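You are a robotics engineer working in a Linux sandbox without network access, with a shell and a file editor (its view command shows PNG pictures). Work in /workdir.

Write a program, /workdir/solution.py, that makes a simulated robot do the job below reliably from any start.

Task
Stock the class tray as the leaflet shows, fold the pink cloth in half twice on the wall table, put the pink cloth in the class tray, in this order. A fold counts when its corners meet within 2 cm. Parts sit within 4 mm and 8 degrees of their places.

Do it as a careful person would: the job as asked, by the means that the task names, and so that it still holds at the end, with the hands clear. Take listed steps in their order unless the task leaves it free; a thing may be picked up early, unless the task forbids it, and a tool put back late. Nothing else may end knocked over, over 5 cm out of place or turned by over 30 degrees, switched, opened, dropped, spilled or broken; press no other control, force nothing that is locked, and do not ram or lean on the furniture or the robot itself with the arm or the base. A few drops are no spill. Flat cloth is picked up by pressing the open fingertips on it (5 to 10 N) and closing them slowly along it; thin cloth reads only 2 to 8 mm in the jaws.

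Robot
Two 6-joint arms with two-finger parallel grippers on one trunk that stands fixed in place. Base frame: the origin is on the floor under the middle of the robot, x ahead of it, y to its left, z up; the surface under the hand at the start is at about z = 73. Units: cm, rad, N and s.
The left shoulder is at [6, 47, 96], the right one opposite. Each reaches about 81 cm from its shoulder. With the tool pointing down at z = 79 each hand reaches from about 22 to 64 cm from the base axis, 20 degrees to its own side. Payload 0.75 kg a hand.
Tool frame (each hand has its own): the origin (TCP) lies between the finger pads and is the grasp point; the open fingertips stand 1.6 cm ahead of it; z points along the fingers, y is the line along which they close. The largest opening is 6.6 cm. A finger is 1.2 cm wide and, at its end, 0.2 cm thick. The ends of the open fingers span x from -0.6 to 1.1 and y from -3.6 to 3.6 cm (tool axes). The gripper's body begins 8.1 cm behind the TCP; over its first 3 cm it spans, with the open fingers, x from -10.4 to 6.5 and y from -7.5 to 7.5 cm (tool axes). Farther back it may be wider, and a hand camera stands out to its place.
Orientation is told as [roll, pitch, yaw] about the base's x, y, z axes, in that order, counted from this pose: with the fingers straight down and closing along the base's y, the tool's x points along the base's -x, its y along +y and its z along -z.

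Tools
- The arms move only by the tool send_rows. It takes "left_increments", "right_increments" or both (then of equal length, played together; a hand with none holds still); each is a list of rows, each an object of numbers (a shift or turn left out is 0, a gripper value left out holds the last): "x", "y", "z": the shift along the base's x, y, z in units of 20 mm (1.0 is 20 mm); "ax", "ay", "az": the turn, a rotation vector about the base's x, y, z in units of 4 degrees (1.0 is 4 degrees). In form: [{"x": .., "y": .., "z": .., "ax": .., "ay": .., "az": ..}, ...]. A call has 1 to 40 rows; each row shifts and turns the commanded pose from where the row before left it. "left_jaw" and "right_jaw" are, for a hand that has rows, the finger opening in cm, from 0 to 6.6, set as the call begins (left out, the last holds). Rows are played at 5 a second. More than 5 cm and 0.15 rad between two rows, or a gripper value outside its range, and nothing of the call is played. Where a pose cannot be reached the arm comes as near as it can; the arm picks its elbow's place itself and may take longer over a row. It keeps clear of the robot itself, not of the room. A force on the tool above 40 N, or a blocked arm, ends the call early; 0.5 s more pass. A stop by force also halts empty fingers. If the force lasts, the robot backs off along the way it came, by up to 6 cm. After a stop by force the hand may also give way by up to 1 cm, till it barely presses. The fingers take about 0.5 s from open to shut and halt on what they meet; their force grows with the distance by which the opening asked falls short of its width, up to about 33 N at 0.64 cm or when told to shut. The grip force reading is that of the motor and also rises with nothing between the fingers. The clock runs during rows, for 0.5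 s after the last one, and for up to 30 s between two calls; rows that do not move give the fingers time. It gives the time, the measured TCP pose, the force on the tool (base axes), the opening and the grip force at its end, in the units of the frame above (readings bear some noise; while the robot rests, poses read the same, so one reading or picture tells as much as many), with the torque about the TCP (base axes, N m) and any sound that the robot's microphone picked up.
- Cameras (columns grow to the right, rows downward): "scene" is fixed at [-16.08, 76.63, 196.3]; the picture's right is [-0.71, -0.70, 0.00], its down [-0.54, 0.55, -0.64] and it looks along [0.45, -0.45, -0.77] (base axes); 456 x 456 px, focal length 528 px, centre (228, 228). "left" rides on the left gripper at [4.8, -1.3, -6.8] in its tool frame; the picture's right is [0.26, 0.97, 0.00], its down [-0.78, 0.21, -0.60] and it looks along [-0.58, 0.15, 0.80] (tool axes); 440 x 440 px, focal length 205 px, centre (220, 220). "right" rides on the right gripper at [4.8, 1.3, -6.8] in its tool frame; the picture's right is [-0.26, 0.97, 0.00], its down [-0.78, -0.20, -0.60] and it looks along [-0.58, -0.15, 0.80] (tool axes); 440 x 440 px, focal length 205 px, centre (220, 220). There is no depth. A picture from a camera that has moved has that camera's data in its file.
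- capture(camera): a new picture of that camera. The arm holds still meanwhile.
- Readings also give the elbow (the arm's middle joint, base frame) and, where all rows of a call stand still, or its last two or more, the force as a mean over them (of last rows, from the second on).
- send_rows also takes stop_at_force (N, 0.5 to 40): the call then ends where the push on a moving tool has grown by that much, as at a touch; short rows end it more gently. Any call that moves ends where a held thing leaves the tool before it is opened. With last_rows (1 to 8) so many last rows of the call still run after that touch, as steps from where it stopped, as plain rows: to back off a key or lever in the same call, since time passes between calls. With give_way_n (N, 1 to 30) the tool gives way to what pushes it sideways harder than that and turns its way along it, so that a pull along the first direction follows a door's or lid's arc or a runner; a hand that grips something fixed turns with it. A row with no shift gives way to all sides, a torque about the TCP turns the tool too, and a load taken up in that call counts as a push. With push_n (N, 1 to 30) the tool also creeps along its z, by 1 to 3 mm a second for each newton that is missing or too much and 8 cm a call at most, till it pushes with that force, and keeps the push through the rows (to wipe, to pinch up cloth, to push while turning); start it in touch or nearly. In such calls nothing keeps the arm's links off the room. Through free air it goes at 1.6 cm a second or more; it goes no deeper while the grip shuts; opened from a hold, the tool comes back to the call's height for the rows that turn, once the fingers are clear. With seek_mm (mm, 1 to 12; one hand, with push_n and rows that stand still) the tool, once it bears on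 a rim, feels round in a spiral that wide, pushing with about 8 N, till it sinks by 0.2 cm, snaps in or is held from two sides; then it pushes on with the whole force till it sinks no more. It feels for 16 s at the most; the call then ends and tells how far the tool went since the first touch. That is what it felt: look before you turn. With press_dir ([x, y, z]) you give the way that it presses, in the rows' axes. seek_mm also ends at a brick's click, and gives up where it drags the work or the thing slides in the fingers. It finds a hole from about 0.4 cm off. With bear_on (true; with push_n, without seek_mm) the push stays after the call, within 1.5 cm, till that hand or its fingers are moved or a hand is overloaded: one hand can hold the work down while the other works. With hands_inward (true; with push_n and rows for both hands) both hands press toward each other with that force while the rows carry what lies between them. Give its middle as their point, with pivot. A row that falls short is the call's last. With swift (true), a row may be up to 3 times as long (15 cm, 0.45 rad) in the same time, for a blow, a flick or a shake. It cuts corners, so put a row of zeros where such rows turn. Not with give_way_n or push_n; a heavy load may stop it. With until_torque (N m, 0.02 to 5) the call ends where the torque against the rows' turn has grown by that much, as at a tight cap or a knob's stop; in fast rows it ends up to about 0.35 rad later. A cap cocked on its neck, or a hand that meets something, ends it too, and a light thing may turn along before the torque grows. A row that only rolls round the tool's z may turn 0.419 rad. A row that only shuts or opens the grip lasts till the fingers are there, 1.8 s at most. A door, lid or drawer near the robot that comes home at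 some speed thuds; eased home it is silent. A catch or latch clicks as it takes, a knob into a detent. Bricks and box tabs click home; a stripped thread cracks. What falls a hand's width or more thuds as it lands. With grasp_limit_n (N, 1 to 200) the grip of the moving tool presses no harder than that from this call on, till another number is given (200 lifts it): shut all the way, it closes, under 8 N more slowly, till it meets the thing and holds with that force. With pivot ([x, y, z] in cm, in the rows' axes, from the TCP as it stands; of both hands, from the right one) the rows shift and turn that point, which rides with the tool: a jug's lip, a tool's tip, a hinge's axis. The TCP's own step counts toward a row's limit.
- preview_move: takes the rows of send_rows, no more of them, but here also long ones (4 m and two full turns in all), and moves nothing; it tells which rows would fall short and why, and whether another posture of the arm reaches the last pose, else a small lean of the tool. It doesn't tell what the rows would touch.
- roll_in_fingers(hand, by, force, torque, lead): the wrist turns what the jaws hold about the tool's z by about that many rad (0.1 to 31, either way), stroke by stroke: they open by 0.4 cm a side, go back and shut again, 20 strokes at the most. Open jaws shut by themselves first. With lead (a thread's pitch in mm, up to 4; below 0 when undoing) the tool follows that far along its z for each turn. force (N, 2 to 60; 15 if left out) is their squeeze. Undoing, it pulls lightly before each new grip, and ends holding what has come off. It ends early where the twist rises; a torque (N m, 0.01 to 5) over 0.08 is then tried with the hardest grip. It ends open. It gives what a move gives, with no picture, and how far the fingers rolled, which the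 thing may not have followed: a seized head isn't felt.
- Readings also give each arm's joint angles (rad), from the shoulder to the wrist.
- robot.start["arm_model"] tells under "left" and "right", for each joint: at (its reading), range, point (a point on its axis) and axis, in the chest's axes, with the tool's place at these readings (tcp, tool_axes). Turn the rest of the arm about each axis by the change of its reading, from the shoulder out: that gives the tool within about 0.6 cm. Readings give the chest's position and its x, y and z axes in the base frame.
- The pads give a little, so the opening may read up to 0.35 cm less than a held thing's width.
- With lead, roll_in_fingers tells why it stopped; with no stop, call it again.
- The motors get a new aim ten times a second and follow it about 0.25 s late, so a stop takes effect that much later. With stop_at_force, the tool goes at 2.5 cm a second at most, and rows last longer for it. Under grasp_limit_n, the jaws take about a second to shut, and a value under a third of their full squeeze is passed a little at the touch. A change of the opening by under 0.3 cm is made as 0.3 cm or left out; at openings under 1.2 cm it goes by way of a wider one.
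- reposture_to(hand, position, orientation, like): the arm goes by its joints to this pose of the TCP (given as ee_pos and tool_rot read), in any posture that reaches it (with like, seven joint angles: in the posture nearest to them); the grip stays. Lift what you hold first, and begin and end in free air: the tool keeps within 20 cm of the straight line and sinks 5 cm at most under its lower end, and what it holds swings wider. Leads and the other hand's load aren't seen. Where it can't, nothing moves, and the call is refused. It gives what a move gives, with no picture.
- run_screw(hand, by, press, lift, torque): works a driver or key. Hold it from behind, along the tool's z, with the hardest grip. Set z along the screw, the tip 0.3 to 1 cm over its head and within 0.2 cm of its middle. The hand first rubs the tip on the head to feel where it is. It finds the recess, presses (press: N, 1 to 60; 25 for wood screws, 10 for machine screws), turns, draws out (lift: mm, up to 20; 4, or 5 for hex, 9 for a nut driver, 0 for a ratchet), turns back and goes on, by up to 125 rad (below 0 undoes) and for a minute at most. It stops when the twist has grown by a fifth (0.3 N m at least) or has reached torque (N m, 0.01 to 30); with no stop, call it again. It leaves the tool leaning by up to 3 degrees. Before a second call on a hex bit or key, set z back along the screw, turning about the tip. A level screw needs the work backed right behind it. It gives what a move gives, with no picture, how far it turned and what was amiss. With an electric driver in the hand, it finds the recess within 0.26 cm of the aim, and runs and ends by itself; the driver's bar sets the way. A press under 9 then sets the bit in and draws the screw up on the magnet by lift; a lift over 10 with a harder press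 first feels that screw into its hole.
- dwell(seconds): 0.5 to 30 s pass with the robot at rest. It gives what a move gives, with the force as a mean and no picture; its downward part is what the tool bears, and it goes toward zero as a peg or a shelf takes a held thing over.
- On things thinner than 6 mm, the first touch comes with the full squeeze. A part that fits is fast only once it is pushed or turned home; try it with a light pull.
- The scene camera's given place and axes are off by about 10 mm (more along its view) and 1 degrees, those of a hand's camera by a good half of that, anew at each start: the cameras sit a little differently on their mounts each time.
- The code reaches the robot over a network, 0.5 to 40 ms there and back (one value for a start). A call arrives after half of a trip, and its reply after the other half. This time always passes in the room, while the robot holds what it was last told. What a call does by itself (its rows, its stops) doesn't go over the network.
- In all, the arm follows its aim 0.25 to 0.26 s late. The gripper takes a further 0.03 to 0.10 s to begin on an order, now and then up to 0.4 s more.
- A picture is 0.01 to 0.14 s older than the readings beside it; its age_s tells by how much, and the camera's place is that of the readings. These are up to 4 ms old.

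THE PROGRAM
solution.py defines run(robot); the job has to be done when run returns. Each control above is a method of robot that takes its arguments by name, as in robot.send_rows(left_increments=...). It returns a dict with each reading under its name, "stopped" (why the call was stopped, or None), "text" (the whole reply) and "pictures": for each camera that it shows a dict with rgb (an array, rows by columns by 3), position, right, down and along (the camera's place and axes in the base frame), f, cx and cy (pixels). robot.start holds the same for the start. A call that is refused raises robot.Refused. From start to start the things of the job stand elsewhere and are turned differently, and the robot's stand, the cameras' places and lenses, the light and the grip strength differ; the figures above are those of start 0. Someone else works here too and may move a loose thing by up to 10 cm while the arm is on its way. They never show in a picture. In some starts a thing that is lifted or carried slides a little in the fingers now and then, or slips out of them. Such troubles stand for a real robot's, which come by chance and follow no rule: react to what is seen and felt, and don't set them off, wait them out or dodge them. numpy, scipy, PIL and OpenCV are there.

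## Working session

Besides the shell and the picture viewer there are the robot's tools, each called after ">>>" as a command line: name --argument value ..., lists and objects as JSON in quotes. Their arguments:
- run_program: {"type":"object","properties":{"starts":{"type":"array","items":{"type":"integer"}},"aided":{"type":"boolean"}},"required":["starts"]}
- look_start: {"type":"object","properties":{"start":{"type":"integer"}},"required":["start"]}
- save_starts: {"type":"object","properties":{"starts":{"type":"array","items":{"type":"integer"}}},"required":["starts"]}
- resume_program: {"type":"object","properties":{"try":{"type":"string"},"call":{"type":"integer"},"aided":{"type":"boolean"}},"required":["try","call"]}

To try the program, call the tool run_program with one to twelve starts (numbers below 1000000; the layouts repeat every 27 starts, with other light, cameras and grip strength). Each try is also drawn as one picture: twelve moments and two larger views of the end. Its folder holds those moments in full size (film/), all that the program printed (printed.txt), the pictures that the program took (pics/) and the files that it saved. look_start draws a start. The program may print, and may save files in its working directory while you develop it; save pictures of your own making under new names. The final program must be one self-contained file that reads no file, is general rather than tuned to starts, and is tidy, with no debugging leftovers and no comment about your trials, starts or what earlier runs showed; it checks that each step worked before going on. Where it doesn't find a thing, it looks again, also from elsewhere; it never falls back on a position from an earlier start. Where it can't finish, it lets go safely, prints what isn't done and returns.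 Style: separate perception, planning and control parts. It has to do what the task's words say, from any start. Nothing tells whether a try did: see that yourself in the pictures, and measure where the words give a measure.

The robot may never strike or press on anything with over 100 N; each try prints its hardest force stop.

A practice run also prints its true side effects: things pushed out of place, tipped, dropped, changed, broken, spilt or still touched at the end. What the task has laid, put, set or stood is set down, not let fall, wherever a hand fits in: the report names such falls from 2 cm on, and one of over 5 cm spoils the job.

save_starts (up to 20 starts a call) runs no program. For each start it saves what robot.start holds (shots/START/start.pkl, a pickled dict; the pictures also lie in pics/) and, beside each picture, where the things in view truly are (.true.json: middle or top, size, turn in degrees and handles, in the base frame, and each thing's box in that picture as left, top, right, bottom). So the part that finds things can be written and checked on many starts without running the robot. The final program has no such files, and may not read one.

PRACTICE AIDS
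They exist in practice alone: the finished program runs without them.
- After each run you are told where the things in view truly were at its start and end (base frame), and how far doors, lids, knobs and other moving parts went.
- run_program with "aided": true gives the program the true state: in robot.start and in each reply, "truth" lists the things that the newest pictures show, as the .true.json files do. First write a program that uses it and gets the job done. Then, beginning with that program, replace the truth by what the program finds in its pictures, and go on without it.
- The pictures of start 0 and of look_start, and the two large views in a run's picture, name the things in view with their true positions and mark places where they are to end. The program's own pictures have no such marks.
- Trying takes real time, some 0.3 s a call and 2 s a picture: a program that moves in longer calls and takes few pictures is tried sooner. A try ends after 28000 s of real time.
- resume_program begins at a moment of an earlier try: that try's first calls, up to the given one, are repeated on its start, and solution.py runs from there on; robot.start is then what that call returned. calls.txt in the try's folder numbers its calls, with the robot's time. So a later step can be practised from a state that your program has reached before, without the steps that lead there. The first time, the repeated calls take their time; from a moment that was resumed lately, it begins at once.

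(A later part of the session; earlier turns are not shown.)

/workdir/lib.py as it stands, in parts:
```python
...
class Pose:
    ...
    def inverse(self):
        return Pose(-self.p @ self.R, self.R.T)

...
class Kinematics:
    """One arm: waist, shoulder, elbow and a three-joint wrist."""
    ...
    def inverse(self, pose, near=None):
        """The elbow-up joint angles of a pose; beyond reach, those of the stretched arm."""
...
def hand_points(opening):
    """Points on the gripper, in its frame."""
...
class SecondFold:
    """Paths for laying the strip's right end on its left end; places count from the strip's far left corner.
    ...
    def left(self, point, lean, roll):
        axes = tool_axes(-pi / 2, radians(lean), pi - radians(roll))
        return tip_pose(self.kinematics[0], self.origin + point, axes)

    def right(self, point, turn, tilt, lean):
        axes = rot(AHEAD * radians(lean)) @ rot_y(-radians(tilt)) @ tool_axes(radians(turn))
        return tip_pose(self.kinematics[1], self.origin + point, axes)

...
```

```bash
cd /workdir/exp && for f in p18.py p19.py p20_good.py; do echo "#### $f"; cat $f; done; cd ..; for r in 040_start12 041_start0 041_start13 042_start0 042_start13 043_start0 044_start0 044_start7; do echo == $r; tail -n 12 runs/$r/out.txt | cut -c1-190; done
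```

```text
#### p18.py
SRC='039'
def go(robot):
    no=int(os.getcwd().split('start')[-1]);robot.no=no%27
    tt=tr_(robot,'class tray','centre');robot.rim=rim=tt['centre'][1]+11.5+8*abs(sin(radians(tt['yaw']+90)));edge=tr_(robot,'wall table','top')['top'][0]-22.85
    if robot.start['t']>5: L,R=resumed(robot)
    else:
        L,R,c=calibrate(robot);NL,NR,FR,FL=c;yaw=bearing(FL+FR-NL-NR);ex=heading(yaw);ey=np.cross(UP,ex)
        y=max(rim+8.5,-15)+16.8
        gs=[(NL+FL)/2-ey*2.2,(NR+FR)/2+ey*2.2];hs=[yaw-pi/2,yaw+pi/2]
        halve(robot,(L,R),gs,hs,[leanfor(a,g,h) for a,g,h in zip((L,R),gs,hs)],10.85,np.array([max(edge,31.5)+4,y,73.1]),-heading(0),-yaw,tilt=35,stretch=-.5)
        say('resume',robot.n)
    tunnel(robot,L,R)
def tunnel(robot,L,R,inside=3.0,mid=6.6,gap=3.6,tilt=45):
    c=own(robot);ey=unit((c[0]+c[3]-c[1]-c[2])*[1,1,0]);ex=np.cross(ey,UP);psi=bearing(ex)
    end=c[1:3].mean(0);end=end+ey*((c[1:3]-end)@ey).max()
    g=end-ex*mid;g[2]=73.0
    def Q(d,z,t,local=TIP,side=0):
        T=rot(ex*radians(t))@tool_axes(psi);return Pose(g+ey*d+ex*side+UP*z-T@local,T)
    low=lambda w:[.29,-w/2,1.6]
    R.jump(Q(-10,12,tilt));R.jaws(4,1)
    p=g+ey*(inside+.4)+UP*.3;lean=leanfor(L,p,psi-pi/2,25);P=tippose(p,tool_axes(psi-pi/2,lean));L.jump(P.shifted(UP*8));say('lean',degrees(lean))
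    L.move(P.shifted(UP*3),jaw=6.6);L.move(P.shifted(UP*.3),step=1);press([L],12)
    both([L],8,gap,push_n=12,press_dir=[0,0,-1],grasp_limit_n=12);L.guess_aim(0);side=(L.pose(TIP)-g)@ex;say('arch',L.width,L.pose(TIP)-g)
    R.move(Q(-3,4,tilt,low(4),side));R.move(Q(-2.5,.4,tilt,low(4),side),step=1);raw(robot,'right');raw(robot,'left');say('low',R.pose(low(4))-g,tcloth(robot),robot.n)
    R.move(Q(1.6,.4,tilt,low(4),side),step=.7);say('in',R.pose(low(4))-g)
    for w,z in ((2.5,.9),(1.2,1.2),(0,1.3)):R.move(Q(1.8,z,tilt,low(w),side),jaw=w,step=1)
    R.jaws(0,4);say('shut',R.width,robot.n)
    L.move(L.pose.shifted(UP*4+ey*3),step=1.5);L.move(lookpose(L,g[0]-4,g[1]+26,88,0,25,0),jaw=6.6)
    want=(max(robot.rim+22,0)-g[1])/ey[1];back=min(want-26.5,0)
    R.move(Q(0,5,45,side=side),Q(back,9,40,side=side),Q(back,13,30,side=side),step=1.2);raw(robot,'right');raw(robot,'left');c=own(robot);say('apex',R.width,R.pose(TIP),tcloth(robot),robot.n)
    left=(c[0]+c[3])/2;av=(left-g)@ey;side=(left-g)@ex-mid
    for t in range(-20,70,3):
        if R.kinematics.reaches(Q(av-1,2,t,side=side),1.2): break
    say('left end',av,side,'tilt',t)
    R.move(Q(av-16,13,(t+30)/2,side=side),Q(av-11.5,11,t,side=side),Q(av-6.5,6,t,side=side),step=1.2);raw(robot,'left')
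    stop=av-3-max(t,0)/25
    R.move(Q(stop,2.2,t,side=side),step=1);raw(robot,'left');say('down',R.pose(TIP),tcloth(robot),robot.n)
    for w in (1.5,3):R.move(Q(stop,2.2,t,low(w),side),jaw=w,step=1)
    R.move(R.pose.shifted(ey*3-UP*.3),step=1);R.move(R.pose.shifted(UP*8-ey*1));R.move(lookpose(R,g[0]-3,g[1]+av-12,86,0,10,-40),jaw=6.6);raw(robot,'right');scene(robot,'done')
#### p19.py
SRC='042'
def go(robot):
    no=int(os.getcwd().split('start')[-1]);robot.no=no%27
    tt=tr_(robot,'class tray','centre');ty=wrap(2*radians(tt['yaw']+90))/2;ex=heading(ty);ey=np.cross(UP,ex);tc=np.array(tt['centre'])*[1,1,0]+UP*73
    robot.T=T=Pose(tc,rot_z(ty));edge=tr_(robot,'wall table','top')['top'][0]-22.85
    if robot.start['t']>5: L,R=resumed(robot)
    else:
        L,R,c=calibrate(robot);NL,NR,FR,FL=c;yaw=bearing(FL+FR-NL-NR);cx=heading(yaw);cy=np.cross(UP,cx)
        gs=[(NL+FL)/2-cy*2.2,(NR+FR)/2+cy*2.2];hs=[yaw-pi/2,yaw+pi/2]
        u=-13.0
        while min(T([u,v,0])[0] for v in (10,40))<max(edge,31.5)+3.5 and u<-7.5:u+=.25
        halve(robot,(L,R),gs,hs,[leanfor(a,g,h) for a,g,h in zip((L,R),gs,hs)],10.85,T([u,11.5-3.5+16.4,.1]),-ex,ty-yaw,tilt=35,stretch=-.5,rise=2)
        say('resume',robot.n,'u',u)
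    rimgrip(robot,L,R,T,ty)
def loc(robot):
    c=robot.T.local(own(robot));return c
def fm(c): return ' | '.join(' '.join(f'{v:.1f}' for v in p) for p in c)+f" spread {norm(c[:,None]-c,axis=2).max():.1f}"
def rimgrip(robot,L,R,T,ty,tilt=45,w=5):
    ex,ey=T.R[:,0],T.R[:,1]
    c=loc(robot);say('laid',fm(c));u=c[1:3,0].mean()-6.2
    def Q(v,z,t,local=TIP,du=0):
        A=rot(ex*radians(t))@tool_axes(ty);return Pose(T([u+du,v,z])-A@local,A)
    low=lambda w:[.29,-w/2,1.6]
    R.jump(Q(2,11,tilt));R.jaws(w,1);raw(robot,'right')
    p=T([u,15.3,.3]);lean=leanfor(L,p,ty-pi/2,25);P=tippose(p,tool_axes(ty-pi/2,lean));L.jump(P.shifted(UP*8+ey*2));say('lean',degrees(lean))
    L.move(P.shifted(UP*3),jaw=6.6);L.move(P.shifted(UP*.4),step=.8)
    R.move(Q(4.5,4,tilt,low(w)));R.move(Q(5,1.2,tilt,low(w)),step=1);raw(robot,'right');raw(robot,'left');c=loc(robot);say('low',T.local(L.pose(TIP)),T.local(R.pose(low(w))),fm(c),robot.n)
    R.move(Q(8,1.0,tilt,low(w)),Q(10.3,1.2,tilt,low(w)),step=.7);raw(robot,'right');say('in',T.local(R.pose(low(w))))
    R.move(Q(10.5,2.6,tilt,low(w)),step=.7)
    for ww,z in ((3,2.8),(1.5,2.9),(0,3.0)):R.move(Q(10.7,z,tilt,low(ww)),jaw=ww,step=1)
    R.jaws(0,4);raw(robot,'right');say('shut',R.width,fm(loc(robot)),robot.n)
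    L.move(L.pose.shifted(UP*4+ey*3),step=1.5);g=T([u,11,0]);L.move(lookpose(L,g[0]-4,g[1]+28,88,0,25,0),jaw=6.6)
    R.move(Q(11.5,6,45),Q(13.5,10,45),Q(17,13,45),step=1.2);raw(robot,'right');raw(robot,'left');c=loc(robot);say('apex',R.width,T.local(R.pose(TIP)),fm(c),robot.n)
    left=(c[0]+c[3])/2;av=left[1];du=left[0]-6.2-u;t=45
    R.move(Q(av-16,13,t,du=du/2),Q(av-12,11,t,du=du),Q(av-8,6,t,du=du),step=1.2);raw(robot,'left')
    stop=av-6
    R.move(Q(stop,2.4,t,du=du),step=1);raw(robot,'left');raw(robot,'right');say('down',T.local(R.pose(TIP)),fm(loc(robot)),robot.n)
    for w in (2,5):R.move(Q(stop,2.4,t,low(w),du),jaw=w,step=1)
    say('open',fm(loc(robot)))
    R.move(Q(stop+5.5,2.0,t,low(5),du),step=1);R.move(R.pose.shifted(UP*8-ey*1));g=T([u+du,av-10,0]);R.move(lookpose(R,g[0]-3,g[1]-2,86,0,10,-40),jaw=6.6);raw(robot,'right');say('done',fm(loc(robot)))
#### p20_good.py
SRC='044'
def go(robot):
    no=int(os.getcwd().split('start')[-1]);robot.no=no%27
    tt=tr_(robot,'class tray','centre');robot.rim=rim=tt['centre'][1]+11.5+8*abs(sin(radians(tt['yaw']+90)));edge=tr_(robot,'wall table','top')['top'][0]-22.85
    if robot.start['t']>5: L,R=resumed(robot)
    else:
        L,R,c=calibrate(robot);NL,NR,FR,FL=c;yaw=bearing(FL+FR-NL-NR);ex=heading(yaw);ey=np.cross(UP,ex)
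        gs=[(NL+FL)/2-ey*2.2,(NR+FR)/2+ey*2.2];hs=[yaw-pi/2,yaw-pi/2]
        halve(robot,(L,R),gs,hs,[leanfor(a,g,h) for a,g,h in zip((L,R),gs,hs)],10.85,np.array([max(edge,31.5)+4,rim+3.5+16.7,73.1]),-heading(0),-yaw,tilt=35,stretch=-.5,keep=True,rise=.7)
        say('resume',robot.n)
    swing(robot,L,R)
def swing(robot,L,R):
    c=own(robot);S=Pose(np.r_[((c[0]+c[3])/2)[:2],73]);loc=lambda:S.local(own(robot));say('laid',fm(S.local(c)),S.local(R.pose(TIP)))
    def LP(p,lean,r,yaw=0): return reachy(L,S(p),tool_axes(radians(yaw-90),radians(lean),pi-radians(r)),1.3)
    L.jump(LP([-6,8,10],65,0));L.jaws(6.6,1)
    def RP(x,y,z,h,t,lean): return reachy(R,S([x,y,z]),rot([radians(lean),0,0])@rot([0,-radians(t),0])@tool_axes(radians(h)))
    p0=S.local(R.pose(TIP))
    R.move(*[RP(*k) for k in keyed([(*p0,-90,0,0),(-8,-30,7,-90,0,0),(-4,-27,12,-60,0,0),(-2,-21,16,0,0,10),(-3,-14,18,50,0,20)],24)],step=3);raw(robot,'left');say('apex',fm(loc()),robot.n)
    R.move(*[RP(*k) for k in keyed([(-3,-14,18,50,0,20),(-7,-9,19,90,0,35)],7)],step=3);R.jaws(0,4);raw(robot,'left');raw(robot,'right');c=loc();say('hang',fm(c),S.local(R.pose(TIP)),robot.n)
    g=c[1:3].mean(0);top=S.local(R.pose(TIP));g=g+unit(top-g)*2.0;g[1]=c[1:3,1].min()-2.3
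    lean=65
    L.move(LP(g+[0,6,2.5],lean,0));raw(robot,'left');L.move(LP(g,lean,0),step=1);raw(robot,'left');L.jaws(0,6);raw(robot,'left');say('grip',L.width,S.local(L.pose(TIP)),fm(loc()),robot.n)
    w=norm(g-top)-.3;xo=-2.0;n=14
    kl=keyed([(*g,lean,0),(*((g+[xo,-10,13])/2+[1.5,0,-1]),60,45),(xo,-10,13,55,90)],n)
    pl=[LP(k[:3],k[3],k[4]) for k in kl];pr=[]
    for k,a in zip(kl,np.linspace(0,1,n+1)[1:]):
        d=unit(top-g);d=unit(d*cos(a*pi/2)+np.array([-1,0,0])*sin(a*pi/2));pr.append(RP(*(k[:3]+d*w),90,20*a,35+10*a))
    def go2(pl,pr):
        move_together((L,R),(pl,pr));say('  err',L.pose.p-pl[-1].p,R.pose.p-pr[-1].p)
        if max(norm(L.pose.p-pl[-1].p),norm(R.pose.p-pr[-1].p))>1.5: say(L.reply['text'][:300])
    go2(pl,pr);raw(robot,'left');c=loc();say('spread',fm(c),S.local(L.pose(TIP)),robot.n)
    off=c[1:3].mean(0)-S.local(L.pose(TIP));e=(c[0]+c[3])/2;goal=np.array([e[0]-off[0],e[1]-2.3,1.2])
    kl=keyed([(xo,-10,13),(goal[0],goal[1]-4,9),(goal[0],goal[1]-1,4.5),goal],14)
    go2([LP(k,55-5*a,90) for k,a in zip(kl,np.linspace(0,1,14))],[RP(*(k+[-w,0,1.2*a]),90,20,45) for k,a in zip(kl,np.linspace(0,1,14))]);raw(robot,'left');say('down',fm(loc()),S.local(L.pose(TIP)),robot.n)
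    R.jaws(2.5,3);R.move(R.pose.shifted([-3.5,0,1]),step=1);R.move(R.pose.shifted([0,-10,10]));say('right off',fm(loc()))
    L.jaws(1.5,3);L.move(L.pose.shifted([0,3.5,0]),step=1);L.move(L.pose.shifted([0,2,8]));raw(robot,'left');say('done',fm(loc()))
== 040_start12
lean 29.000000000000004
arch 3.43 [0.86 2.7  0.48]
low [ 0.92 -2.45  0.54] 47.5 19.1 73.1 | 45.8 -14.3 73.1 | 45.3 -14.3 73.2 | 46.5 18.7 73.2 top 75.7 open 0.46 spread 33.5 14
in [0.92 1.9  0.33]
shut 0.22 20
apex 0.22 [ 41.17 -12.23  85.61] 47.9 13.2 73.1 | 44.6 -14.5 86.3 | 46.5 -15.2 85.8 | 46.9 12.8 73.2 top 87.6 open 0.4 spread 31.1 28
left end 26.806677198406213 1.8821040222470193 tilt 40
down [42.53  8.   75.36] 47.9 13.2 73.1 | 45.4 5.6 75.7 | 48.1 5.5 76.2 | 47.2 12.9 73.2 top 77.4 open 0.27 spread 8.4 31
done 37 47.9 13.2 73.1 | 46.4 12.1 75.1 | 48.7 12.9 73.1 | 47.2 12.9 73.2 top 76.1 open 0.26 spread 3.2
== 041_start0
down 59 48.0 24.2 74.7 | 47.7 -9.2 73.1 | 47.7 -9.1 73.2 | 48.2 23.8 74.3 top 76.1 open 0.46 spread 33.4
laid 63 48.0 24.2 74.8 | 47.7 -9.2 73.1 | 47.8 -9.1 73.1 | 48.2 23.8 74.5 top 76.2 open 0.47 spread 33.4
resume 63
lean 25.0
arch 3.63 [0.69 2.93 0.44]
low [ 0.83 -2.45  0.38] 48.3 23.9 74.0 | 46.9 -9.8 73.1 | 47.0 -9.7 73.1 | 48.5 23.4 73.8 top 75.7 open 0.44 spread 33.7 77
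in [1.08 0.93 0.16]
shut 0.15 82
apex 0.15 [ 41.8  -22.09  86.43] 44.3 8.0 73.1 | 48.8 -16.8 73.5 | 45.7 -26.5 84.3 | 47.9 3.4 73.1 top 88.1 open 0.41 spread 36.3 88
left end 14.781227452388698 -1.8066866348876625 tilt 10
down [39.49  2.26 75.12] 44.6 8.2 73.1 | 49.8 -9.8 74.5 | 46.3 3.2 77.3 | 48.1 3.6 73.1 top 77.4 open 0.29 spread 18.8 92
done 99 44.6 8.2 73.1 | 54.2 -3.8 73.4 | 46.3 5.5 73.1 | 48.1 3.6 73.1 top 75.5 open 0.33 spread 15.4
== 041_start13
down 59 46.2 19.2 73.1 | 45.9 -14.7 73.1 | 45.9 -14.7 73.1 | 46.3 18.7 73.1 top 75.6 open 0.46 spread 33.9
laid 63 46.3 19.2 73.1 | 45.9 -14.7 73.1 | 46.1 -14.7 73.1 | 46.5 18.7 73.1 top 75.0 open 0.47 spread 33.9
resume 63
lean 31.0
arch 3.64 [0.51 2.22 1.04]
low [ 0.59 -2.49  0.54] 46.6 17.7 73.1 | 44.8 -16.2 73.1 | 45.0 -16.1 73.1 | 46.9 17.1 73.1 top 75.5 open 0.45 spread 33.9 77
in [0.83 1.54 0.45]
shut 0.16 82
apex 0.16 [ 39.7  -26.51  86.04] 42.5 3.3 73.1 | 46.6 -23.2 73.0 | 44.9 -30.3 85.9 | 46.7 -1.7 73.1 top 88.4 open 0.43 spread 36.0 88
left end 15.481075672075255 -1.5841377111729606 tilt -5
down [37.88 -2.16 75.12] 42.5 3.4 73.1 | 42.0 -17.9 74.8 | 43.3 1.0 76.2 | 46.7 -1.7 73.1 top 77.9 open 0.29 spread 21.4 92
done 99 42.5 3.3 73.1 | 42.0 -16.7 75.2 | 43.7 2.1 73.1 | 46.7 -1.7 73.1 top 76.1 open 0.29 spread 20.1
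== 042_start0
  lt [array([ 0., 35.]), array([  0., -35.])] [array([-0.33,  0.09,  0.06]), array([-0.09,  0.23,  0.05])]
laid 56 53.2 11.6 73.1 | 51.3 -20.9 73.6 | 51.2 -20.9 74.0 | 53.3 11.0 73.1 top 77.0 open 0.45 spread 32.6
resume 56 u -13.0
laid -2.4 41.2 0.1 | -2.6 8.7 0.6 | -2.7 8.7 1.0 | -2.2 40.6 0.1 spread 32.6
lean 59.00000000000001
low [-8.74 16.42  4.15] [-8.8   5.02  1.1 ] -2.4 41.2 0.1 | -2.6 8.7 0.6 | -2.7 8.7 1.0 | -2.2 40.6 0.1 spread 32.6 68
in [-8.71 10.27  1.16]
shut 0.15 -2.4 41.2 0.1 | -2.6 8.7 0.6 | -3.3 8.7 1.0 | -2.2 40.6 0.1 spread 32.6 77
apex 0.15 [-8.64 16.83 13.04] -2.4 41.1 0.1 | -1.6 8.7 2.3 | -8.2 13.5 9.1 | -2.2 40.5 0.1 spread 32.5 83
down [-8.37 34.72  2.36] -2.4 41.1 0.1 | 2.6 23.1 0.2 | -3.1 32.0 0.4 | -2.1 40.5 0.1 spread 18.7 89
open -2.4 41.1 0.1 | 2.9 23.4 0.2 | -2.3 37.7 1.3 | -2.2 40.5 0.1 spread 18.5
done -2.3 41.1 0.1 | 2.9 23.4 0.2 | -2.6 37.8 1.3 | -2.1 40.5 0.1 spread 18.5
== 042_start13
  lt [array([ 0., 35.]), array([  0., -35.])] [array([ 0.07, -0.12,  0.79]), array([ 0.01, -0.03,  0.23])]
laid 56 49.9 6.0 73.1 | 47.5 -26.5 73.6 | 47.7 -26.4 73.9 | 50.0 5.5 73.1 top 77.1 open 0.47 spread 32.6
resume 56 u -13.0
laid -2.0 40.9 0.1 | -2.7 8.4 0.6 | -2.5 8.5 0.9 | -1.9 40.5 0.1 spread 32.6
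lean 59.00000000000001
low [-8.3  17.57  7.32] [-8.69  4.89  1.3 ] -2.0 40.9 0.1 | -2.7 8.4 0.6 | -2.5 8.5 0.9 | -1.9 40.5 0.1 spread 32.6 68
in [-8.61 10.18  1.08]
shut 0.0 -2.0 40.9 0.1 | -2.8 8.8 0.6 | -2.6 8.9 0.9 | -1.9 40.5 0.1 spread 32.2 77
apex 0.0 [-8.82 16.87 12.91] -2.0 40.9 0.1 | -2.8 8.8 0.6 | -2.6 8.9 0.9 | -1.9 40.5 0.1 spread 32.2 83
down [-8.13 34.73  2.39] -2.0 40.9 0.1 | -2.8 8.8 0.6 | -2.6 8.9 0.9 | -1.9 40.5 0.1 spread 32.2 89
open -2.0 40.9 0.1 | -2.8 8.8 0.6 | -2.6 8.9 0.9 | -1.9 40.5 0.1 spread 32.2
done -2.0 40.9 0.1 | -2.8 8.8 0.6 | -2.6 8.9 0.9 | -1.9 40.5 0.1 spread 32.2
== 043_start0
no pose right [ 40.43 -11.49  77.06] [-0.   27.71] [ 0.96  0.6   1.77 -0.72  0.62  3.1 ]
no pose right [ 39.77 -11.49  76.52] [-0.   29.17] [ 0.99  0.6   1.8  -0.8   0.6  -3.09]
short left [ 2.75 -0.25  2.06] oint 6 at its end (1 is at the shoulder); short by 1.5 cm and 0.052 rad) left joints allow a turn ab
^^^^^^^^^^^^^^^^^^^^^^^^^^^^^^^^^^^^^^^^^^^^^
  File "solution.py", line 843, in halve
    run_([(mid-way*sweep*(1-s)+UP*np.interp(s*sweep,[0,6,sweep],[length+.8,length-1.6,1.3]),1,s*radians(tilt)) for s in np.linspace(0,1,25)])
    ~~~~^^^^^^^^^^^^^^^^^^^^^^^^^^^^^^^^^^^^^^^^^^^^^^^^^^^^^^^^^^^^^^^^^^^^^^^^^^^^^^^^^^^^^^^^^^^^^^^^^^^^^^^^^^^^^^^^^^^^^^^^^^^^^^^^^^^^^
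  File "solution.py", line 838, in run_
    if norm(a.pose.p-p[-1].p)>1.5: say('short',a.side,a.pose.p-p[-1].p,a.reply['text'][-300:].replace('\n',' ')[:100]);raise Trouble()
                                                                                                                       ^^^^^^^^^^^^^^^
<run_path>.Trouble

== 044_start0
laid 56 47.8 19.6 73.1 | 46.9 -14.2 73.1 | 47.5 -14.0 73.1 | 48.1 19.2 73.1 top 76.7 open 0.48 spread 33.8
resume 56
laid -0.2 0.2 0.1 | -1.1 -33.6 0.1 | -0.5 -33.4 0.1 | 0.1 -0.2 0.1 spread 33.8 [-10.6  -30.46   2.24]
apex -0.5 -0.1 0.1 | 2.9 -11.2 8.9 | 2.0 -11.9 8.8 | -0.1 -0.5 0.1 spread 14.9 62
hang -0.5 -0.1 0.1 | -5.8 -1.4 11.3 | -5.8 -2.4 11.0 | -0.1 -0.5 0.1 spread 12.6 [-6.94 -9.07 19.31] 67
grip 0.19 [-5.73 -4.81 12.55] -0.5 -0.1 0.1 | -5.1 -1.7 11.3 | -6.2 -2.5 10.9 | -0.1 -0.5 0.1 spread 12.6 74
  err [ 0.11  0.08 -0.07] [-0.2   0.06 -0.66]
spread -0.5 -0.1 0.1 | 0.5 -8.4 14.6 | 0.6 -8.7 13.6 | -0.1 -0.5 0.1 spread 16.7 [-1.89 -9.92 12.93] 77
  err [-0.07  0.06 -0.11] [0.07 0.08 0.01]
down -0.5 -0.1 0.1 | -0.6 -1.4 3.1 | -0.5 -0.9 1.3 | 0.0 -0.5 0.1 spread 3.3 [-2.8  -2.54  1.09] 80
right off -0.5 -0.1 0.1 | -0.4 -1.2 3.0 | -0.2 -0.9 1.3 | 0.0 -0.5 0.1 spread 3.1
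done -0.5 0.7 0.1 | -0.2 1.2 0.7 | -0.2 0.8 0.4 | 0.0 0.3 0.1 spread 1.1
== 044_start7
laid 56 46.0 22.4 73.1 | 45.6 -11.6 73.1 | 45.8 -11.3 73.1 | 46.1 22.0 73.1 top 76.6 open 0.47 spread 34.0
resume 56
laid -0.0 0.2 0.1 | -0.4 -33.8 0.1 | -0.2 -33.5 0.1 | 0.1 -0.2 0.1 spread 34.0 [-10.61 -31.06   2.28]
apex -0.0 0.2 0.1 | 2.6 -10.6 8.3 | 1.5 -12.0 8.1 | 0.1 -0.2 0.1 spread 14.7 62
hang -0.0 0.2 0.1 | -7.4 -2.3 9.2 | -6.6 -3.5 8.9 | 0.1 -0.2 0.1 spread 12.0 [-7.17 -9.25 18.08] 67
grip 0.18 [-6.97 -5.81 10.59] -0.0 0.2 0.1 | -6.9 -2.0 9.1 | -7.8 -3.9 8.5 | 0.2 -0.2 0.1 spread 12.1 74
  err [ 0.01  0.02 -0.1 ] [0.   0.19 0.93]
spread -0.0 0.2 0.1 | 0.2 -7.7 14.7 | -0.0 -8.5 12.4 | 0.2 -0.2 0.1 spread 16.6 [-1.99 -9.98 12.89] 77
  err [ 0.08  0.1  -0.01] [0.04 0.01 0.63]
down -0.0 0.2 0.1 | 0.2 0.0 3.1 | 0.1 -0.9 1.0 | 0.2 -0.2 0.1 spread 3.0 [-1.91 -2.2   1.19] 80
right off -0.0 0.2 0.1 | 0.2 0.0 3.1 | 0.2 -0.9 1.0 | 0.2 -0.2 0.1 spread 3.0
done -0.1 0.7 0.1 | 0.2 1.3 0.4 | 0.2 -0.5 0.4 | 0.1 0.4 0.1 spread 1.8
```

```bash
cd /workdir && cat t22.py | head -40; cat src/e_room.py
```

```text
from lib import *
import json,glob,pickle
np.set_printoptions(precision=1,suppress=True,linewidth=200)
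def layout(k):
    T={}
    for f in glob.glob(f'shots/{k}/pics/*.true.json')+glob.glob(f'shots/{k}/*.true.json'):
        d=json.load(open(f))
        for t in (d if isinstance(d,list) else d.get('things',d)):
            T[(t['name'],str(t.get('centre',t.get('top'))))]=t
    return list(T.values())
if __name__=='__main__':
    for t in layout(0): print({k:v for k,v in t.items() if k!='box'})
# ======================================================================================
# Perception: table, board, leaflet and tray
# ======================================================================================

TABLE_DEPTH, TABLE_WIDTH = 47.5, 100.0
BOARD_TOP, LEAFLET_WIDTH = 0.6, 42.0


def find_table(views):
    """The near right and far left corners of the table top, from its front, back and left edges."""
    top = TopView(views, (18, 8), (90, 76), TABLE_Z)
    steps = [abs(np.gradient(top.tones, axis=axis)).sum(2) * (cv2.erode(top.count.astype(np.uint8), None) > 0)
             for axis in (0, 1)]
    depth = round(TABLE_DEPTH / top.CELL)
    lines = np.sqrt(np.percentile(steps[0][:, :170], 35, axis=1))
    front = np.argmax(lines[:-depth] + lines[depth:])
    left = 130 + np.argmax(np.percentile(steps[1][front:front + depth, 130:], 15, axis=0))
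    corner = top.points[front, left]
    return corner - [0, TABLE_WIDTH, 0], corner + [TABLE_DEPTH, 0, 0]


def find_rectangle(top, mask, size, yaws):
    """The pose of a rectangle that covers most of the mask, and the share of it that does."""
    best = (0.0, None)
    half = int(hypot(*size) / 2 / top.CELL) + 1
    cells = np.stack(np.meshgrid(*[np.arange(-half, half + 1) * top.CELL] * 2, indexing="ij"), -1)
    for yaw in yaws:
        kernel = (abs(cells @ rot_z(yaw)[:2, :2]) < np.array(size) / 2).all(2).astype(np.float32)
        cover = cv2.filter2D(mask.astype(np.float32), -1, kernel / kernel.sum(), borderType=cv2.BORDER_CONSTANT)
        if cover.max() > best[0]:
            middle = top.points[cover > cover.max() - 0.002].mean(0)
            best = (cover.max(), Pose([middle[0], middle[1], TABLE_Z], rot_z(yaw)))
    return best[::-1]


class Board:
    """The wooden board with four rings at one end."""

    SIZE = (31.0, 19.0)
    RINGS = np.array([(11.6, v, 0.0) for v in (-6.9, -2.3, 2.3, 6.9)])

    def __init__(self, pose):
        self.pose = pose

    def solids(self):
        length, width = np.array(self.SIZE) / 2
        return ([Box(self.pose, (-length, -width, -2), (length, width, BOARD_TOP))]
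                + [Cylinder(ring, UP, 1.6, 0, 2.2) for ring in self.pose(self.RINGS)])


def find_board(views, low, high):
    top = TopView(views, low + [0, TABLE_WIDTH / 2, 0], high, TABLE_Z + BOARD_TOP)
    wood = (top.tones[..., 1] > 0.1) & (top.tones[..., 1] < 0.5) & (top.tones[..., 2] < -0.2)
    pose, cover = find_rectangle(top, wood, Board.SIZE, np.radians(np.arange(-20, 21, 1.5)))
    if cover < 0.5:
        return None
    ends = [pose, pose.turned(pi * UP)]
    holes = [np.concatenate([view.sample(view.project(end(Board.RINGS + 2.0 * UP))).mean(1) for view in views]) for end in ends]
    return Board(ends[np.argmin(np.median(holes, 1))])


def find_leaflet(views, low, high):
    """A box round the leaning leaflet, from the line where its warm white sheet meets the table."""
    top = TopView(views, (high[0] - 22, low[1]), high, TABLE_Z)
    bright, red, blue = np.moveaxis(top.tones, -1, 0)
    paper = np.where((abs(red - 0.05) < 0.1) & (abs(blue) < 0.1) & (top.count > 0), bright + 3 * red, -9)
    foot = np.clip((np.roll(paper, -3, 0) - bright - 3 * np.clip(red, 0, 0.02)) / 0.2, 0, 1)
    foot[-20:] = 0
    pose, cover = find_rectangle(top, foot, (0.5, LEAFLET_WIDTH), np.radians(np.arange(-10, 10.1, 0.5)))
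    if cover < 0.3:
        return None
    half = LEAFLET_WIDTH / 2 + 1.0
    return Box(Pose(pose.p, pose.R @ rot_y(radians(15))), (-0.4, -half, 0), (12, half, 32))


class Tray:
    """The class tray; its axes are: toward the rack, left, up."""

    LENGTH, WIDTH, FLOOR, RIM = 17.5, 11.45, 0.5, 2.05
    DIVIDER, COMPARTMENT = (5.48, 6.11, 2.22), -5.75
    PEGS, PEG_RADIUS, PEG_TOP = np.array([(13.54, 7.8, 0.0), (13.54, -7.8, 0.0)]), 0.41, 6.47
    CUPS = ([(np.array([14.03, v, 0]), 1.33, 1.72, 1.83) for v in (2.19, -2.19)]
            + [(np.array([8.26, v, 0]), 0.82, 1.21, 2.76) for v in (6.9, 2.3, -2.3, -6.9)])
    BRIGHT, BLUE, WOOD, ANY = range(4)

    def __init__(self, pose, fit=0.0):
        self.pose, self.fit = pose, fit

    def solids(self):
        u, v, pose = self.LENGTH, self.WIDTH, self.pose
        return ([Box(pose, (-u, -v, -2), (u, v, self.FLOOR)),
                 Box(pose, (self.DIVIDER[0], -v, 0), (self.DIVIDER[1], v, self.DIVIDER[2]))]
                + [Box(pose, (-u, side - 0.25, 0), (u, side + 0.25, self.RIM)) for side in (0.25 - v, v - 0.25)]
                + [Box(pose, (end - 0.25, -v, 0), (end + 0.25, v, self.RIM)) for end in (0.25 - u, u - 0.25)]
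                + [Cylinder(pose(peg), pose.R[:, 2], self.PEG_RADIUS, 0, self.PEG_TOP) for peg in self.PEGS]
                + [Cylinder(pose(cup), pose.R[:, 2], outer, 0, top, inner) for cup, inner, outer, top in self.CUPS])

    def edges(self, eye, stock):
        """Visible edge points of tray and stock in the tray's frame: tangents, and which measure rises toward which side."""
        edges = []

        def add(points, tangents, toward, facing, measure):
            shown = (unit(eye - points) * facing).sum(1) > 0.1
            edges.append([np.broadcast_to(c, points.shape)[shown] for c in (points, tangents, toward)]
                         + [np.full(shown.sum(), measure)])

        def wall(normal, distance, half, top, outer):
            along = np.cross(UP, normal)
            line = distance * normal + np.arange(0.4 - half, half, 0.8)[:, None] * along
            add(line + top * UP, along, -normal, normal, self.BRIGHT)
            if outer:
                add(line + top * UP, along, -normal, -normal, self.BLUE)
                add(line, along, UP, normal, self.BLUE)
            else:
                add(line + self.FLOOR * UP, along, normal, normal, self.BRIGHT)

        for normal, distance, half in zip(circle(4), (self.LENGTH, self.WIDTH) * 2, (self.WIDTH, self.LENGTH) * 2):
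            wall(normal, distance, half, self.RIM, True)
            wall(-normal, 0.5 - distance, half - 0.5, self.RIM, False)
        wall(heading(pi), -self.DIVIDER[0], self.WIDTH - 0.5, self.DIVIDER[2], False)
        wall(heading(0), self.DIVIDER[1], self.WIDTH - 0.5, self.DIVIDER[2], False)
        spokes = circle(24)
        for cup, inner, outer, top in self.CUPS:
            for radius, facing in ((outer, spokes), (inner, -spokes)):
                add(cup + radius * spokes + top * UP, np.cross(UP, spokes), -facing, facing, self.BRIGHT)
                if top < 2:
                    add(cup + radius * spokes + self.FLOOR * UP, np.cross(UP, spokes), facing, facing, self.BRIGHT)
        for peg in self.PEGS:
            toward = unit((eye - peg) * [1, 1, 0])
            for side in (np.cross(UP, toward), np.cross(toward, UP)):
                add(peg + self.PEG_RADIUS * side + np.linspace(1, 6.0, 16)[:, None] * UP, UP, -side, toward, self.WOOD)
        solids = Tray(Pose([0, 0, 0])).solids()
        for part in stock:
            part = replace(part, centre=part.place + part.kind.half * UP, axis=UP)
            points, tangents, outward, swelling = part_outline(part, eye)
            firm = ~swelling.any(1)
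            add(points[firm], tangents[firm], outward[firm], unit(eye - points[firm]), self.ANY)
            solids += part.solids()
        points, tangents, toward, measures = (np.concatenate(column) for column in zip(*edges))
        sight = points[:, None] + unit(eye - points)[:, None] * (0.25 * 1.12 ** np.arange(36))[:, None]
        clear = np.min([solid.distance(sight) for solid in solids], (0, 2)) > -0.02
        return points[clear], tangents[clear], toward[clear], measures[clear]


def fit_tray(tray, stock, view, reaches):
    """The tray moved onto its edges in one view; it may tilt, which takes up the camera's own error."""
    bright = view.rgb.mean(2)
    level = cv2.GaussianBlur(bright, (0, 0), 3)
    blue = (view.rgb[..., 2] - view.rgb[..., 0]) / (level + 20)
    image = np.dstack([bright / (level + 10), blue, -blue])
    pose, total = tray.pose, np.zeros(6)
    for k, reach in enumerate(reaches):
        if k % 3 == 0:
            local, tangents, toward, measures = tray.edges(pose.local(view.camera.p), stock)
        points = pose(local)
        pixels, normals = view.normals(points, tangents @ pose.R.T, toward @ pose.R.T)
        seen = view.sees(pixels) & (view.camera.local(points)[:, 2] > 2)
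        if seen.sum() < 35:
            return Tray(tray.pose)
        points, pixels, normals, measure = points[seen], pixels[seen], normals[seen], measures[seen]
        colours = view.profiles(pixels, normals, reach)
        steepness = norm(rises(colours), axis=2) / (colours.mean((1, 2))[:, None] + 30)
        scores = np.dstack([rises(view.profiles(pixels, normals, reach, image)), steepness])
        misses, strength = peaks(scores[np.arange(len(measure)), :, measure], reach)
        weights = np.clip((strength - 0.02) / 0.08, 0, 1) * np.where((reach > 7) & (measure % 3 == 0), 0.1, 1)
        slopes = view.slopes(points, normals)
        slopes = np.c_[slopes, np.cross(points - tray.pose.p, slopes)]
        step = robust_step(slopes, misses, weights, max(0.4, reach / 4), [0.3, 0.3, 3, 60, 60, 5], -total)
        total += step
        pose = Pose(tray.pose.p + total[:3], rot(total[3:]) @ tray.pose.R)
    return Tray(pose, np.mean((abs(misses - slopes @ step) < 0.7) & (weights > 0.3)))


def find_tray(views, stock, low, high):
    top = TopView(views, low, high - [0, 30, 0], TABLE_Z + 1.3)
    blue = (top.tones[..., 1] < -0.3) & (top.tones[..., 2] > 0.05)
    pose, cover = find_rectangle(top, blue, (2 * Tray.LENGTH, 2 * Tray.WIDTH), np.radians(np.arange(-90, 90, 3)))
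    if cover < 0.5:
        return None
    view = max(views, key=lambda v: v.sees(v.project(pose(14 * circle(24)))).sum())
    tray = max((fit_tray(Tray(end), stock, view, (14, 10, 8, 6, 4, 3, 2, 2)) for end in (pose, pose.turned(pi * UP))),
               key=lambda t: t.fit)
    return tray if tray.fit > 0.3 else None


def flat_spots(views, corners):
    """Points well inside the open cloth, each with a measure of how creased the cloth is round it."""
    top = TopView(views, corners.min(0), corners.max(0), CLOTH_Z)
    bright = top.tones[..., 0]
    creases = abs(cv2.GaussianBlur(bright, (0, 0), 2) - cv2.GaussianBlur(bright, (0, 0), 8))
    creases = cv2.blur(creases, (25, 25))[::5, ::5].ravel()
    points = top.points[::5, ::5].reshape(-1, 3)
    inside = inset(points, corners) > 3.5
    return points[inside], creases[inside]
```

```bash
cd /workdir && cat > t30.py <<'E'
from lib import *
from scipy.spatial import cKDTree
np.set_printoptions(precision=2,suppress=True,linewidth=200)
K=[Kinematics('left'),Kinematics('right')]
def dense(w):
    p=hand_points(w);return p
for corner in ([46.4,12.5],[46.4,17],[48,17],[48,24],[46.4,24]):
    P=SecondFold(K,np.array(corner),10.85)
    print(corner)
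    for tilt,lean in ((20,45),(20,30),(20,20),(10,25),(0,30),(30,20),(35,30),(45,30),(20,10)):
        out=[]
        for pt,ll in (((-2,-10,13),55),((-2.3,-6.3,9),53),((-2.3,-2.3,1.7),50)):
            L=P.left(np.array(pt),ll,90);R=P.right(np.array(pt)+[-8.2,0,.5],90,tilt,lean)
            q=K[1].inverse(R);d=cKDTree(L(dense(0))).query(R(dense(0)))[0].min()
            out.append(f"q3 {q[3]:5.2f} q4 {q[4]:5.2f} q5 {q[5]:5.2f} gap {d:4.1f} lean {degrees(acos(-R.R[2,2])):3.0f} minx {R(dense(0))[:,0].min():.0f}")
        print('  ',tilt,lean,' | '.join(out))
    print('  left',[K[0].inverse(P.left(np.array(pt),ll,r)) for pt,ll,r in (((-6,-5,12),65,0),((-2,-10,13),55,90),((-2.3,-2.3,1.7),50,90))])
E
python t30.py
```

```text
[46.4, 12.5]
   20 45 q3  1.04 q4  0.08 q5 -1.44 gap  6.8 lean  48 minx 24 | q3  1.28 q4  0.04 q5 -1.64 gap  6.8 lean  48 minx 24 | q3  3.01 q4  0.04 q5  2.94 gap  6.6 lean  48 minx 24
   20 30 q3 -0.15 q4  0.43 q5 -0.31 gap  5.9 lean  36 minx 24 | q3 -0.22 q4  0.41 q5 -0.21 gap  5.7 lean  36 minx 24 | q3 -0.29 q4  0.39 q5 -0.12 gap  5.4 lean  36 minx 24
   20 20 q3 -0.24 q4  0.69 q5 -0.28 gap  4.9 lean  28 minx 24 | q3 -0.27 q4  0.69 q5 -0.22 gap  4.7 lean  28 minx 24 | q3 -0.29 q4  0.68 q5 -0.17 gap  4.3 lean  28 minx 24
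   10 25 q3  0.13 q4  0.70 q5 -0.61 gap  5.2 lean  27 minx 27 | q3  0.10 q4  0.68 q5 -0.55 gap  5.0 lean  27 minx 26 | q3  0.07 q4  0.65 q5 -0.50 gap  4.6 lean  27 minx 26
   0 30 q3  0.45 q4  0.78 q5 -0.92 gap  3.9 lean  30 minx 29 | q3  0.44 q4  0.75 q5 -0.87 gap  3.7 lean  30 minx 28 | q3  0.43 q4  0.71 q5 -0.84 gap  3.4 lean  30 minx 28
   30 20 q3 -0.59 q4  0.64 q5  0.08 gap  5.3 lean  36 minx 20 | q3 -0.62 q4  0.65 q5  0.13 gap  5.1 lean  36 minx 20 | q3 -0.64 q4  0.66 q5  0.17 gap  4.8 lean  36 minx 20
   35 30 q3 -0.99 q4  0.45 q5  0.57 gap  6.3 lean  45 minx 19 | q3 -1.03 q4  0.46 q5  0.63 gap  6.1 lean  45 minx 19 | q3 -1.08 q4  0.47 q5  0.70 gap  5.9 lean  45 minx 19
   45 30 q3 -1.33 q4  0.60 q5  0.93 gap  6.6 lean  52 minx 16 | q3 -1.32 q4  0.62 q5  0.95 gap  6.5 lean  52 minx 16 | q3 -1.33 q4  0.64 q5  0.97 gap  6.3 lean  52 minx 16
   20 10 q3 -0.29 q4  0.96 q5 -0.29 gap  3.6 lean  22 minx 24 | q3 -0.30 q4  0.98 q5 -0.26 gap  3.3 lean  22 minx 24 | q3 -0.30 q4  1.02 q5 -0.24 gap  2.9 lean  22 minx 24
  left [array([0.52, 0.59, 1.91, 1.7 , 0.91, 0.72]), array([ 0.61,  0.65,  1.55,  1.3 ,  0.77, -0.33]), array([ 0.49,  0.8 ,  1.71,  1.43,  0.75, -0.7 ])]
[46.4, 17]
   20 45 q3  0.26 q4  0.13 q5 -0.62 gap  6.8 lean  48 minx 24 | q3  0.01 q4  0.11 q5 -0.34 gap  6.8 lean  48 minx 24 | q3 -0.25 q4  0.10 q5 -0.06 gap  6.6 lean  48 minx 24
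   20 30 q3 -0.17 q4  0.53 q5 -0.26 gap  5.9 lean  36 minx 24 | q3 -0.21 q4  0.54 q5 -0.20 gap  5.7 lean  36 minx 24 | q3 -0.24 q4  0.55 q5 -0.15 gap  5.4 lean  36 minx 24
   20 20 q3 -0.23 q4  0.81 q5 -0.26 gap  4.9 lean  28 minx 24 | q3 -0.25 q4  0.84 q5 -0.23 gap  4.7 lean  28 minx 24 | q3 -0.28 q4  0.79 q5 -0.17 gap  4.7 lean  31 minx 23
   10 25 q3  0.08 q4  0.80 q5 -0.53 gap  5.2 lean  27 minx 27 | q3  0.06 q4  0.81 q5 -0.48 gap  5.0 lean  27 minx 26 | q3  0.04 q4  0.81 q5 -0.44 gap  4.7 lean  28 minx 26
   0 30 q3  0.39 q4  0.86 q5 -0.80 gap  3.9 lean  30 minx 29 | q3  0.36 q4  0.85 q5 -0.75 gap  3.7 lean  30 minx 28 | q3  0.36 q4  0.81 q5 -0.72 gap  3.8 lean  32 minx 28
   30 20 q3 -0.54 q4  0.75 q5  0.03 gap  5.3 lean  36 minx 20 | q3 -0.54 q4  0.79 q5  0.04 gap  5.1 lean  36 minx 20 | q3 -0.57 q4  0.78 q5  0.09 gap  5.0 lean  37 minx 20
   35 30 q3 -0.86 q4  0.53 q5  0.44 gap  6.3 lean  45 minx 19 | q3 -0.86 q4  0.56 q5  0.46 gap  6.1 lean  45 minx 19 | q3 -0.85 q4  0.59 q5  0.46 gap  5.9 lean  45 minx 19
   45 30 q3 -1.18 q4  0.66 q5  0.77 gap  6.6 lean  52 minx 16 | q3 -1.16 q4  0.69 q5  0.75 gap  6.5 lean  52 minx 16 | q3 -1.11 q4  0.72 q5  0.71 gap  6.3 lean  52 minx 16
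   20 10 q3 -0.28 q4  1.10 q5 -0.30 gap  3.6 lean  22 minx 24 | q3 -0.28 q4  1.15 q5 -0.28 gap  3.5 lean  23 minx 24 | q3 -0.39 q4  0.82 q5 -0.10 gap  4.7 lean  32 minx 22
  left [array([0.42, 0.55, 1.99, 1.65, 0.98, 0.67]), array([ 0.52,  0.59,  1.68,  1.33,  0.82, -0.43]), array([ 0.39,  0.76,  1.8 ,  1.42,  0.8 , -0.78])]
[48, 17]
   20 45 q3  0.37 q4  0.16 q5 -0.74 gap  6.8 lean  48 minx 26 | q3  0.17 q4  0.14 q5 -0.51 gap  6.8 lean  48 minx 25 | q3 -0.04 q4  0.12 q5 -0.29 gap  6.6 lean  48 minx 25
   20 30 q3 -0.14 q4  0.55 q5 -0.32 gap  5.9 lean  36 minx 26 | q3 -0.18 q4  0.56 q5 -0.25 gap  5.7 lean  36 minx 25 | q3 -0.21 q4  0.58 q5 -0.20 gap  5.4 lean  36 minx 25
   20 20 q3 -0.21 q4  0.83 q5 -0.30 gap  4.9 lean  28 minx 26 | q3 -0.23 q4  0.86 q5 -0.27 gap  4.7 lean  28 minx 25 | q3 -0.28 q4  0.74 q5 -0.18 gap  4.9 lean  33 minx 24
   10 25 q3  0.10 q4  0.82 q5 -0.57 gap  5.2 lean  27 minx 28 | q3  0.07 q4  0.84 q5 -0.51 gap  5.0 lean  27 minx 28 | q3  0.06 q4  0.73 q5 -0.48 gap  5.0 lean  31 minx 28
   0 30 q3  0.39 q4  0.89 q5 -0.82 gap  3.9 lean  30 minx 30 | q3  0.36 q4  0.90 q5 -0.76 gap  3.7 lean  30 minx 30 | q3  0.40 q4  0.76 q5 -0.79 gap  4.3 lean  35 minx 30
   30 20 q3 -0.52 q4  0.76 q5 -0.02 gap  5.3 lean  36 minx 22 | q3 -0.52 q4  0.79 q5 -0.00 gap  5.1 lean  36 minx 22 | q3 -0.59 q4  0.74 q5  0.10 gap  5.2 lean  39 minx 21
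   35 30 q3 -0.82 q4  0.52 q5  0.38 gap  6.3 lean  45 minx 20 | q3 -0.83 q4  0.55 q5  0.40 gap  6.1 lean  45 minx 20 | q3 -0.81 q4  0.59 q5  0.40 gap  5.9 lean  45 minx 20
   45 30 q3 -1.17 q4  0.64 q5  0.73 gap  6.6 lean  52 minx 18 | q3 -1.14 q4  0.67 q5  0.71 gap  6.5 lean  52 minx 17 | q3 -1.13 q4  0.70 q5  0.71 gap  6.3 lean  53 minx 17
   20 10 q3 -0.27 q4  1.13 q5 -0.34 gap  3.6 lean  22 minx 26 | q3 -0.29 q4  1.10 q5 -0.29 gap  3.9 lean  25 minx 25 | q3 -0.42 q4  0.73 q5 -0.08 gap  5.0 lean  35 minx 23
  left [array([0.4 , 0.57, 1.93, 1.61, 0.99, 0.72]), array([ 0.51,  0.63,  1.61,  1.29,  0.84, -0.39]), array([ 0.38,  0.79,  1.73,  1.37,  0.81, -0.73])]
[48, 24]
   20 45 q3  0.01 q4  0.31 q5 -0.34 gap  6.8 lean  48 minx 26 | q3 -0.07 q4  0.35 q5 -0.25 gap  6.8 lean  48 minx 25 | q3 -3.09 q4  0.98 q5  2.80 gap  6.8 lean 117 minx 23
   20 30 q3 -0.15 q4  0.77 q5 -0.27 gap  5.9 lean  36 minx 26 | q3 -0.20 q4  0.71 q5 -0.21 gap  6.0 lean  39 minx 25 | q3 -2.90 q4  0.74 q5  2.58 gap  6.8 lean 104 minx 20
   20 20 q3 -0.22 q4  0.97 q5 -0.28 gap  5.3 lean  32 minx 25 | q3 -0.31 q4  0.73 q5 -0.14 gap  6.0 lean  40 minx 23 | q3 -2.77 q4  0.75 q5  2.45 gap  6.9 lean  95 minx 19
   10 25 q3  0.06 q4  0.94 q5 -0.48 gap  5.6 lean  31 minx 28 | q3  0.05 q4  0.71 q5 -0.45 gap  6.0 lean  39 minx 27 | q3  3.11 q4  0.75 q5  2.78 gap  6.8 lean  96 minx 23
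   0 30 q3  0.33 q4  0.99 q5 -0.69 gap  4.6 lean  34 minx 30 | q3  0.42 q4  0.72 q5 -0.78 gap  6.0 lean  42 minx 29 | q3  2.72 q4  0.77 q5  3.09 gap  6.7 lean  97 minx 27
   30 20 q3 -0.46 q4  0.96 q5 -0.09 gap  5.5 lean  37 minx 22 | q3 -0.63 q4  0.74 q5  0.14 gap  6.2 lean  46 minx 20 | q3 -2.40 q4  0.73 q5  2.09 gap  6.9 lean  99 minx 16
   35 30 q3 -0.65 q4  0.71 q5  0.19 gap  6.3 lean  45 minx 20 | q3 -0.66 q4  0.75 q5  0.20 gap  6.3 lean  47 minx 20 | q3 -2.52 q4  0.92 q5  2.28 gap  6.9 lean 108 minx 16
   45 30 q3 -0.95 q4  0.78 q5  0.46 gap  6.6 lean  52 minx 18 | q3 -0.95 q4  0.81 q5  0.47 gap  6.7 lean  55 minx 17 | q3 -2.35 q4  1.09 q5  2.17 gap  6.9 lean 111 minx 15
   20 10 q3 -0.34 q4  0.95 q5 -0.21 gap  5.4 lean  34 minx 23 | q3 -0.45 q4  0.73 q5 -0.04 gap  6.1 lean  43 minx 22 | q3 -2.54 q4  0.64 q5  2.21 gap  7.0 lean  87 minx 18
  left [array([0.23, 0.53, 2.02, 1.5 , 1.09, 0.66]), array([ 0.36,  0.55,  1.75,  1.28,  0.93, -0.52]), array([ 0.22,  0.75,  1.82,  1.3 ,  0.89, -0.83])]
[46.4, 24]
   20 45 q3 -0.06 q4  0.29 q5 -0.26 gap  6.8 lean  48 minx 24 | q3 -0.13 q4  0.33 q5 -0.17 gap  6.8 lean  48 minx 24 | q3 -3.06 q4  0.98 q5  2.80 gap  6.8 lean 117 minx 21
   20 30 q3 -0.18 q4  0.75 q5 -0.23 gap  5.9 lean  36 minx 24 | q3 -0.20 q4  0.76 q5 -0.19 gap  5.9 lean  37 minx 23 | q3 -2.90 q4  0.85 q5  2.61 gap  6.8 lean 104 minx 19
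   20 20 q3 -0.24 q4  0.98 q5 -0.25 gap  5.2 lean  31 minx 24 | q3 -0.31 q4  0.78 q5 -0.13 gap  5.8 lean  38 minx 22 | q3 -2.77 q4  0.79 q5  2.47 gap  6.9 lean  95 minx 18
   10 25 q3  0.04 q4  0.98 q5 -0.44 gap  5.4 lean  29 minx 26 | q3  0.03 q4  0.74 q5 -0.41 gap  5.9 lean  37 minx 26 | q3  3.13 q4  0.80 q5  2.78 gap  6.8 lean  96 minx 21
   0 30 q3  0.31 q4  1.01 q5 -0.65 gap  4.2 lean  32 minx 29 | q3  0.37 q4  0.78 q5 -0.71 gap  5.5 lean  39 minx 28 | q3  2.75 q4  0.81 q5  3.06 gap  6.7 lean  97 minx 25
   30 20 q3 -0.46 q4  1.01 q5 -0.09 gap  5.3 lean  36 minx 20 | q3 -0.60 q4  0.79 q5  0.12 gap  6.1 lean  44 minx 19 | q3 -2.45 q4  0.81 q5  2.19 gap  6.9 lean  99 minx 15
   35 30 q3 -0.68 q4  0.71 q5  0.24 gap  6.3 lean  45 minx 19 | q3 -0.64 q4  0.80 q5  0.19 gap  6.1 lean  45 minx 19 | q3 -2.49 q4  0.93 q5  2.28 gap  6.9 lean 108 minx 15
   45 30 q3 -0.97 q4  0.79 q5  0.50 gap  6.6 lean  52 minx 16 | q3 -0.92 q4  0.85 q5  0.44 gap  6.5 lean  53 minx 16 | q3 -2.33 q4  1.09 q5  2.17 gap  6.9 lean 110 minx 13
   20 10 q3 -0.33 q4  1.00 q5 -0.20 gap  5.2 lean  33 minx 22 | q3 -0.44 q4  0.77 q5 -0.04 gap  5.9 lean  41 minx 21 | q3 -2.55 q4  0.67 q5  2.25 gap  7.0 lean  86 minx 17
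  left [array([0.24, 0.5 , 2.09, 1.53, 1.08, 0.62]), array([ 0.38,  0.52,  1.82,  1.31,  0.91, -0.55]), array([ 0.22,  0.72,  1.89,  1.34,  0.87, -0.88])]
```

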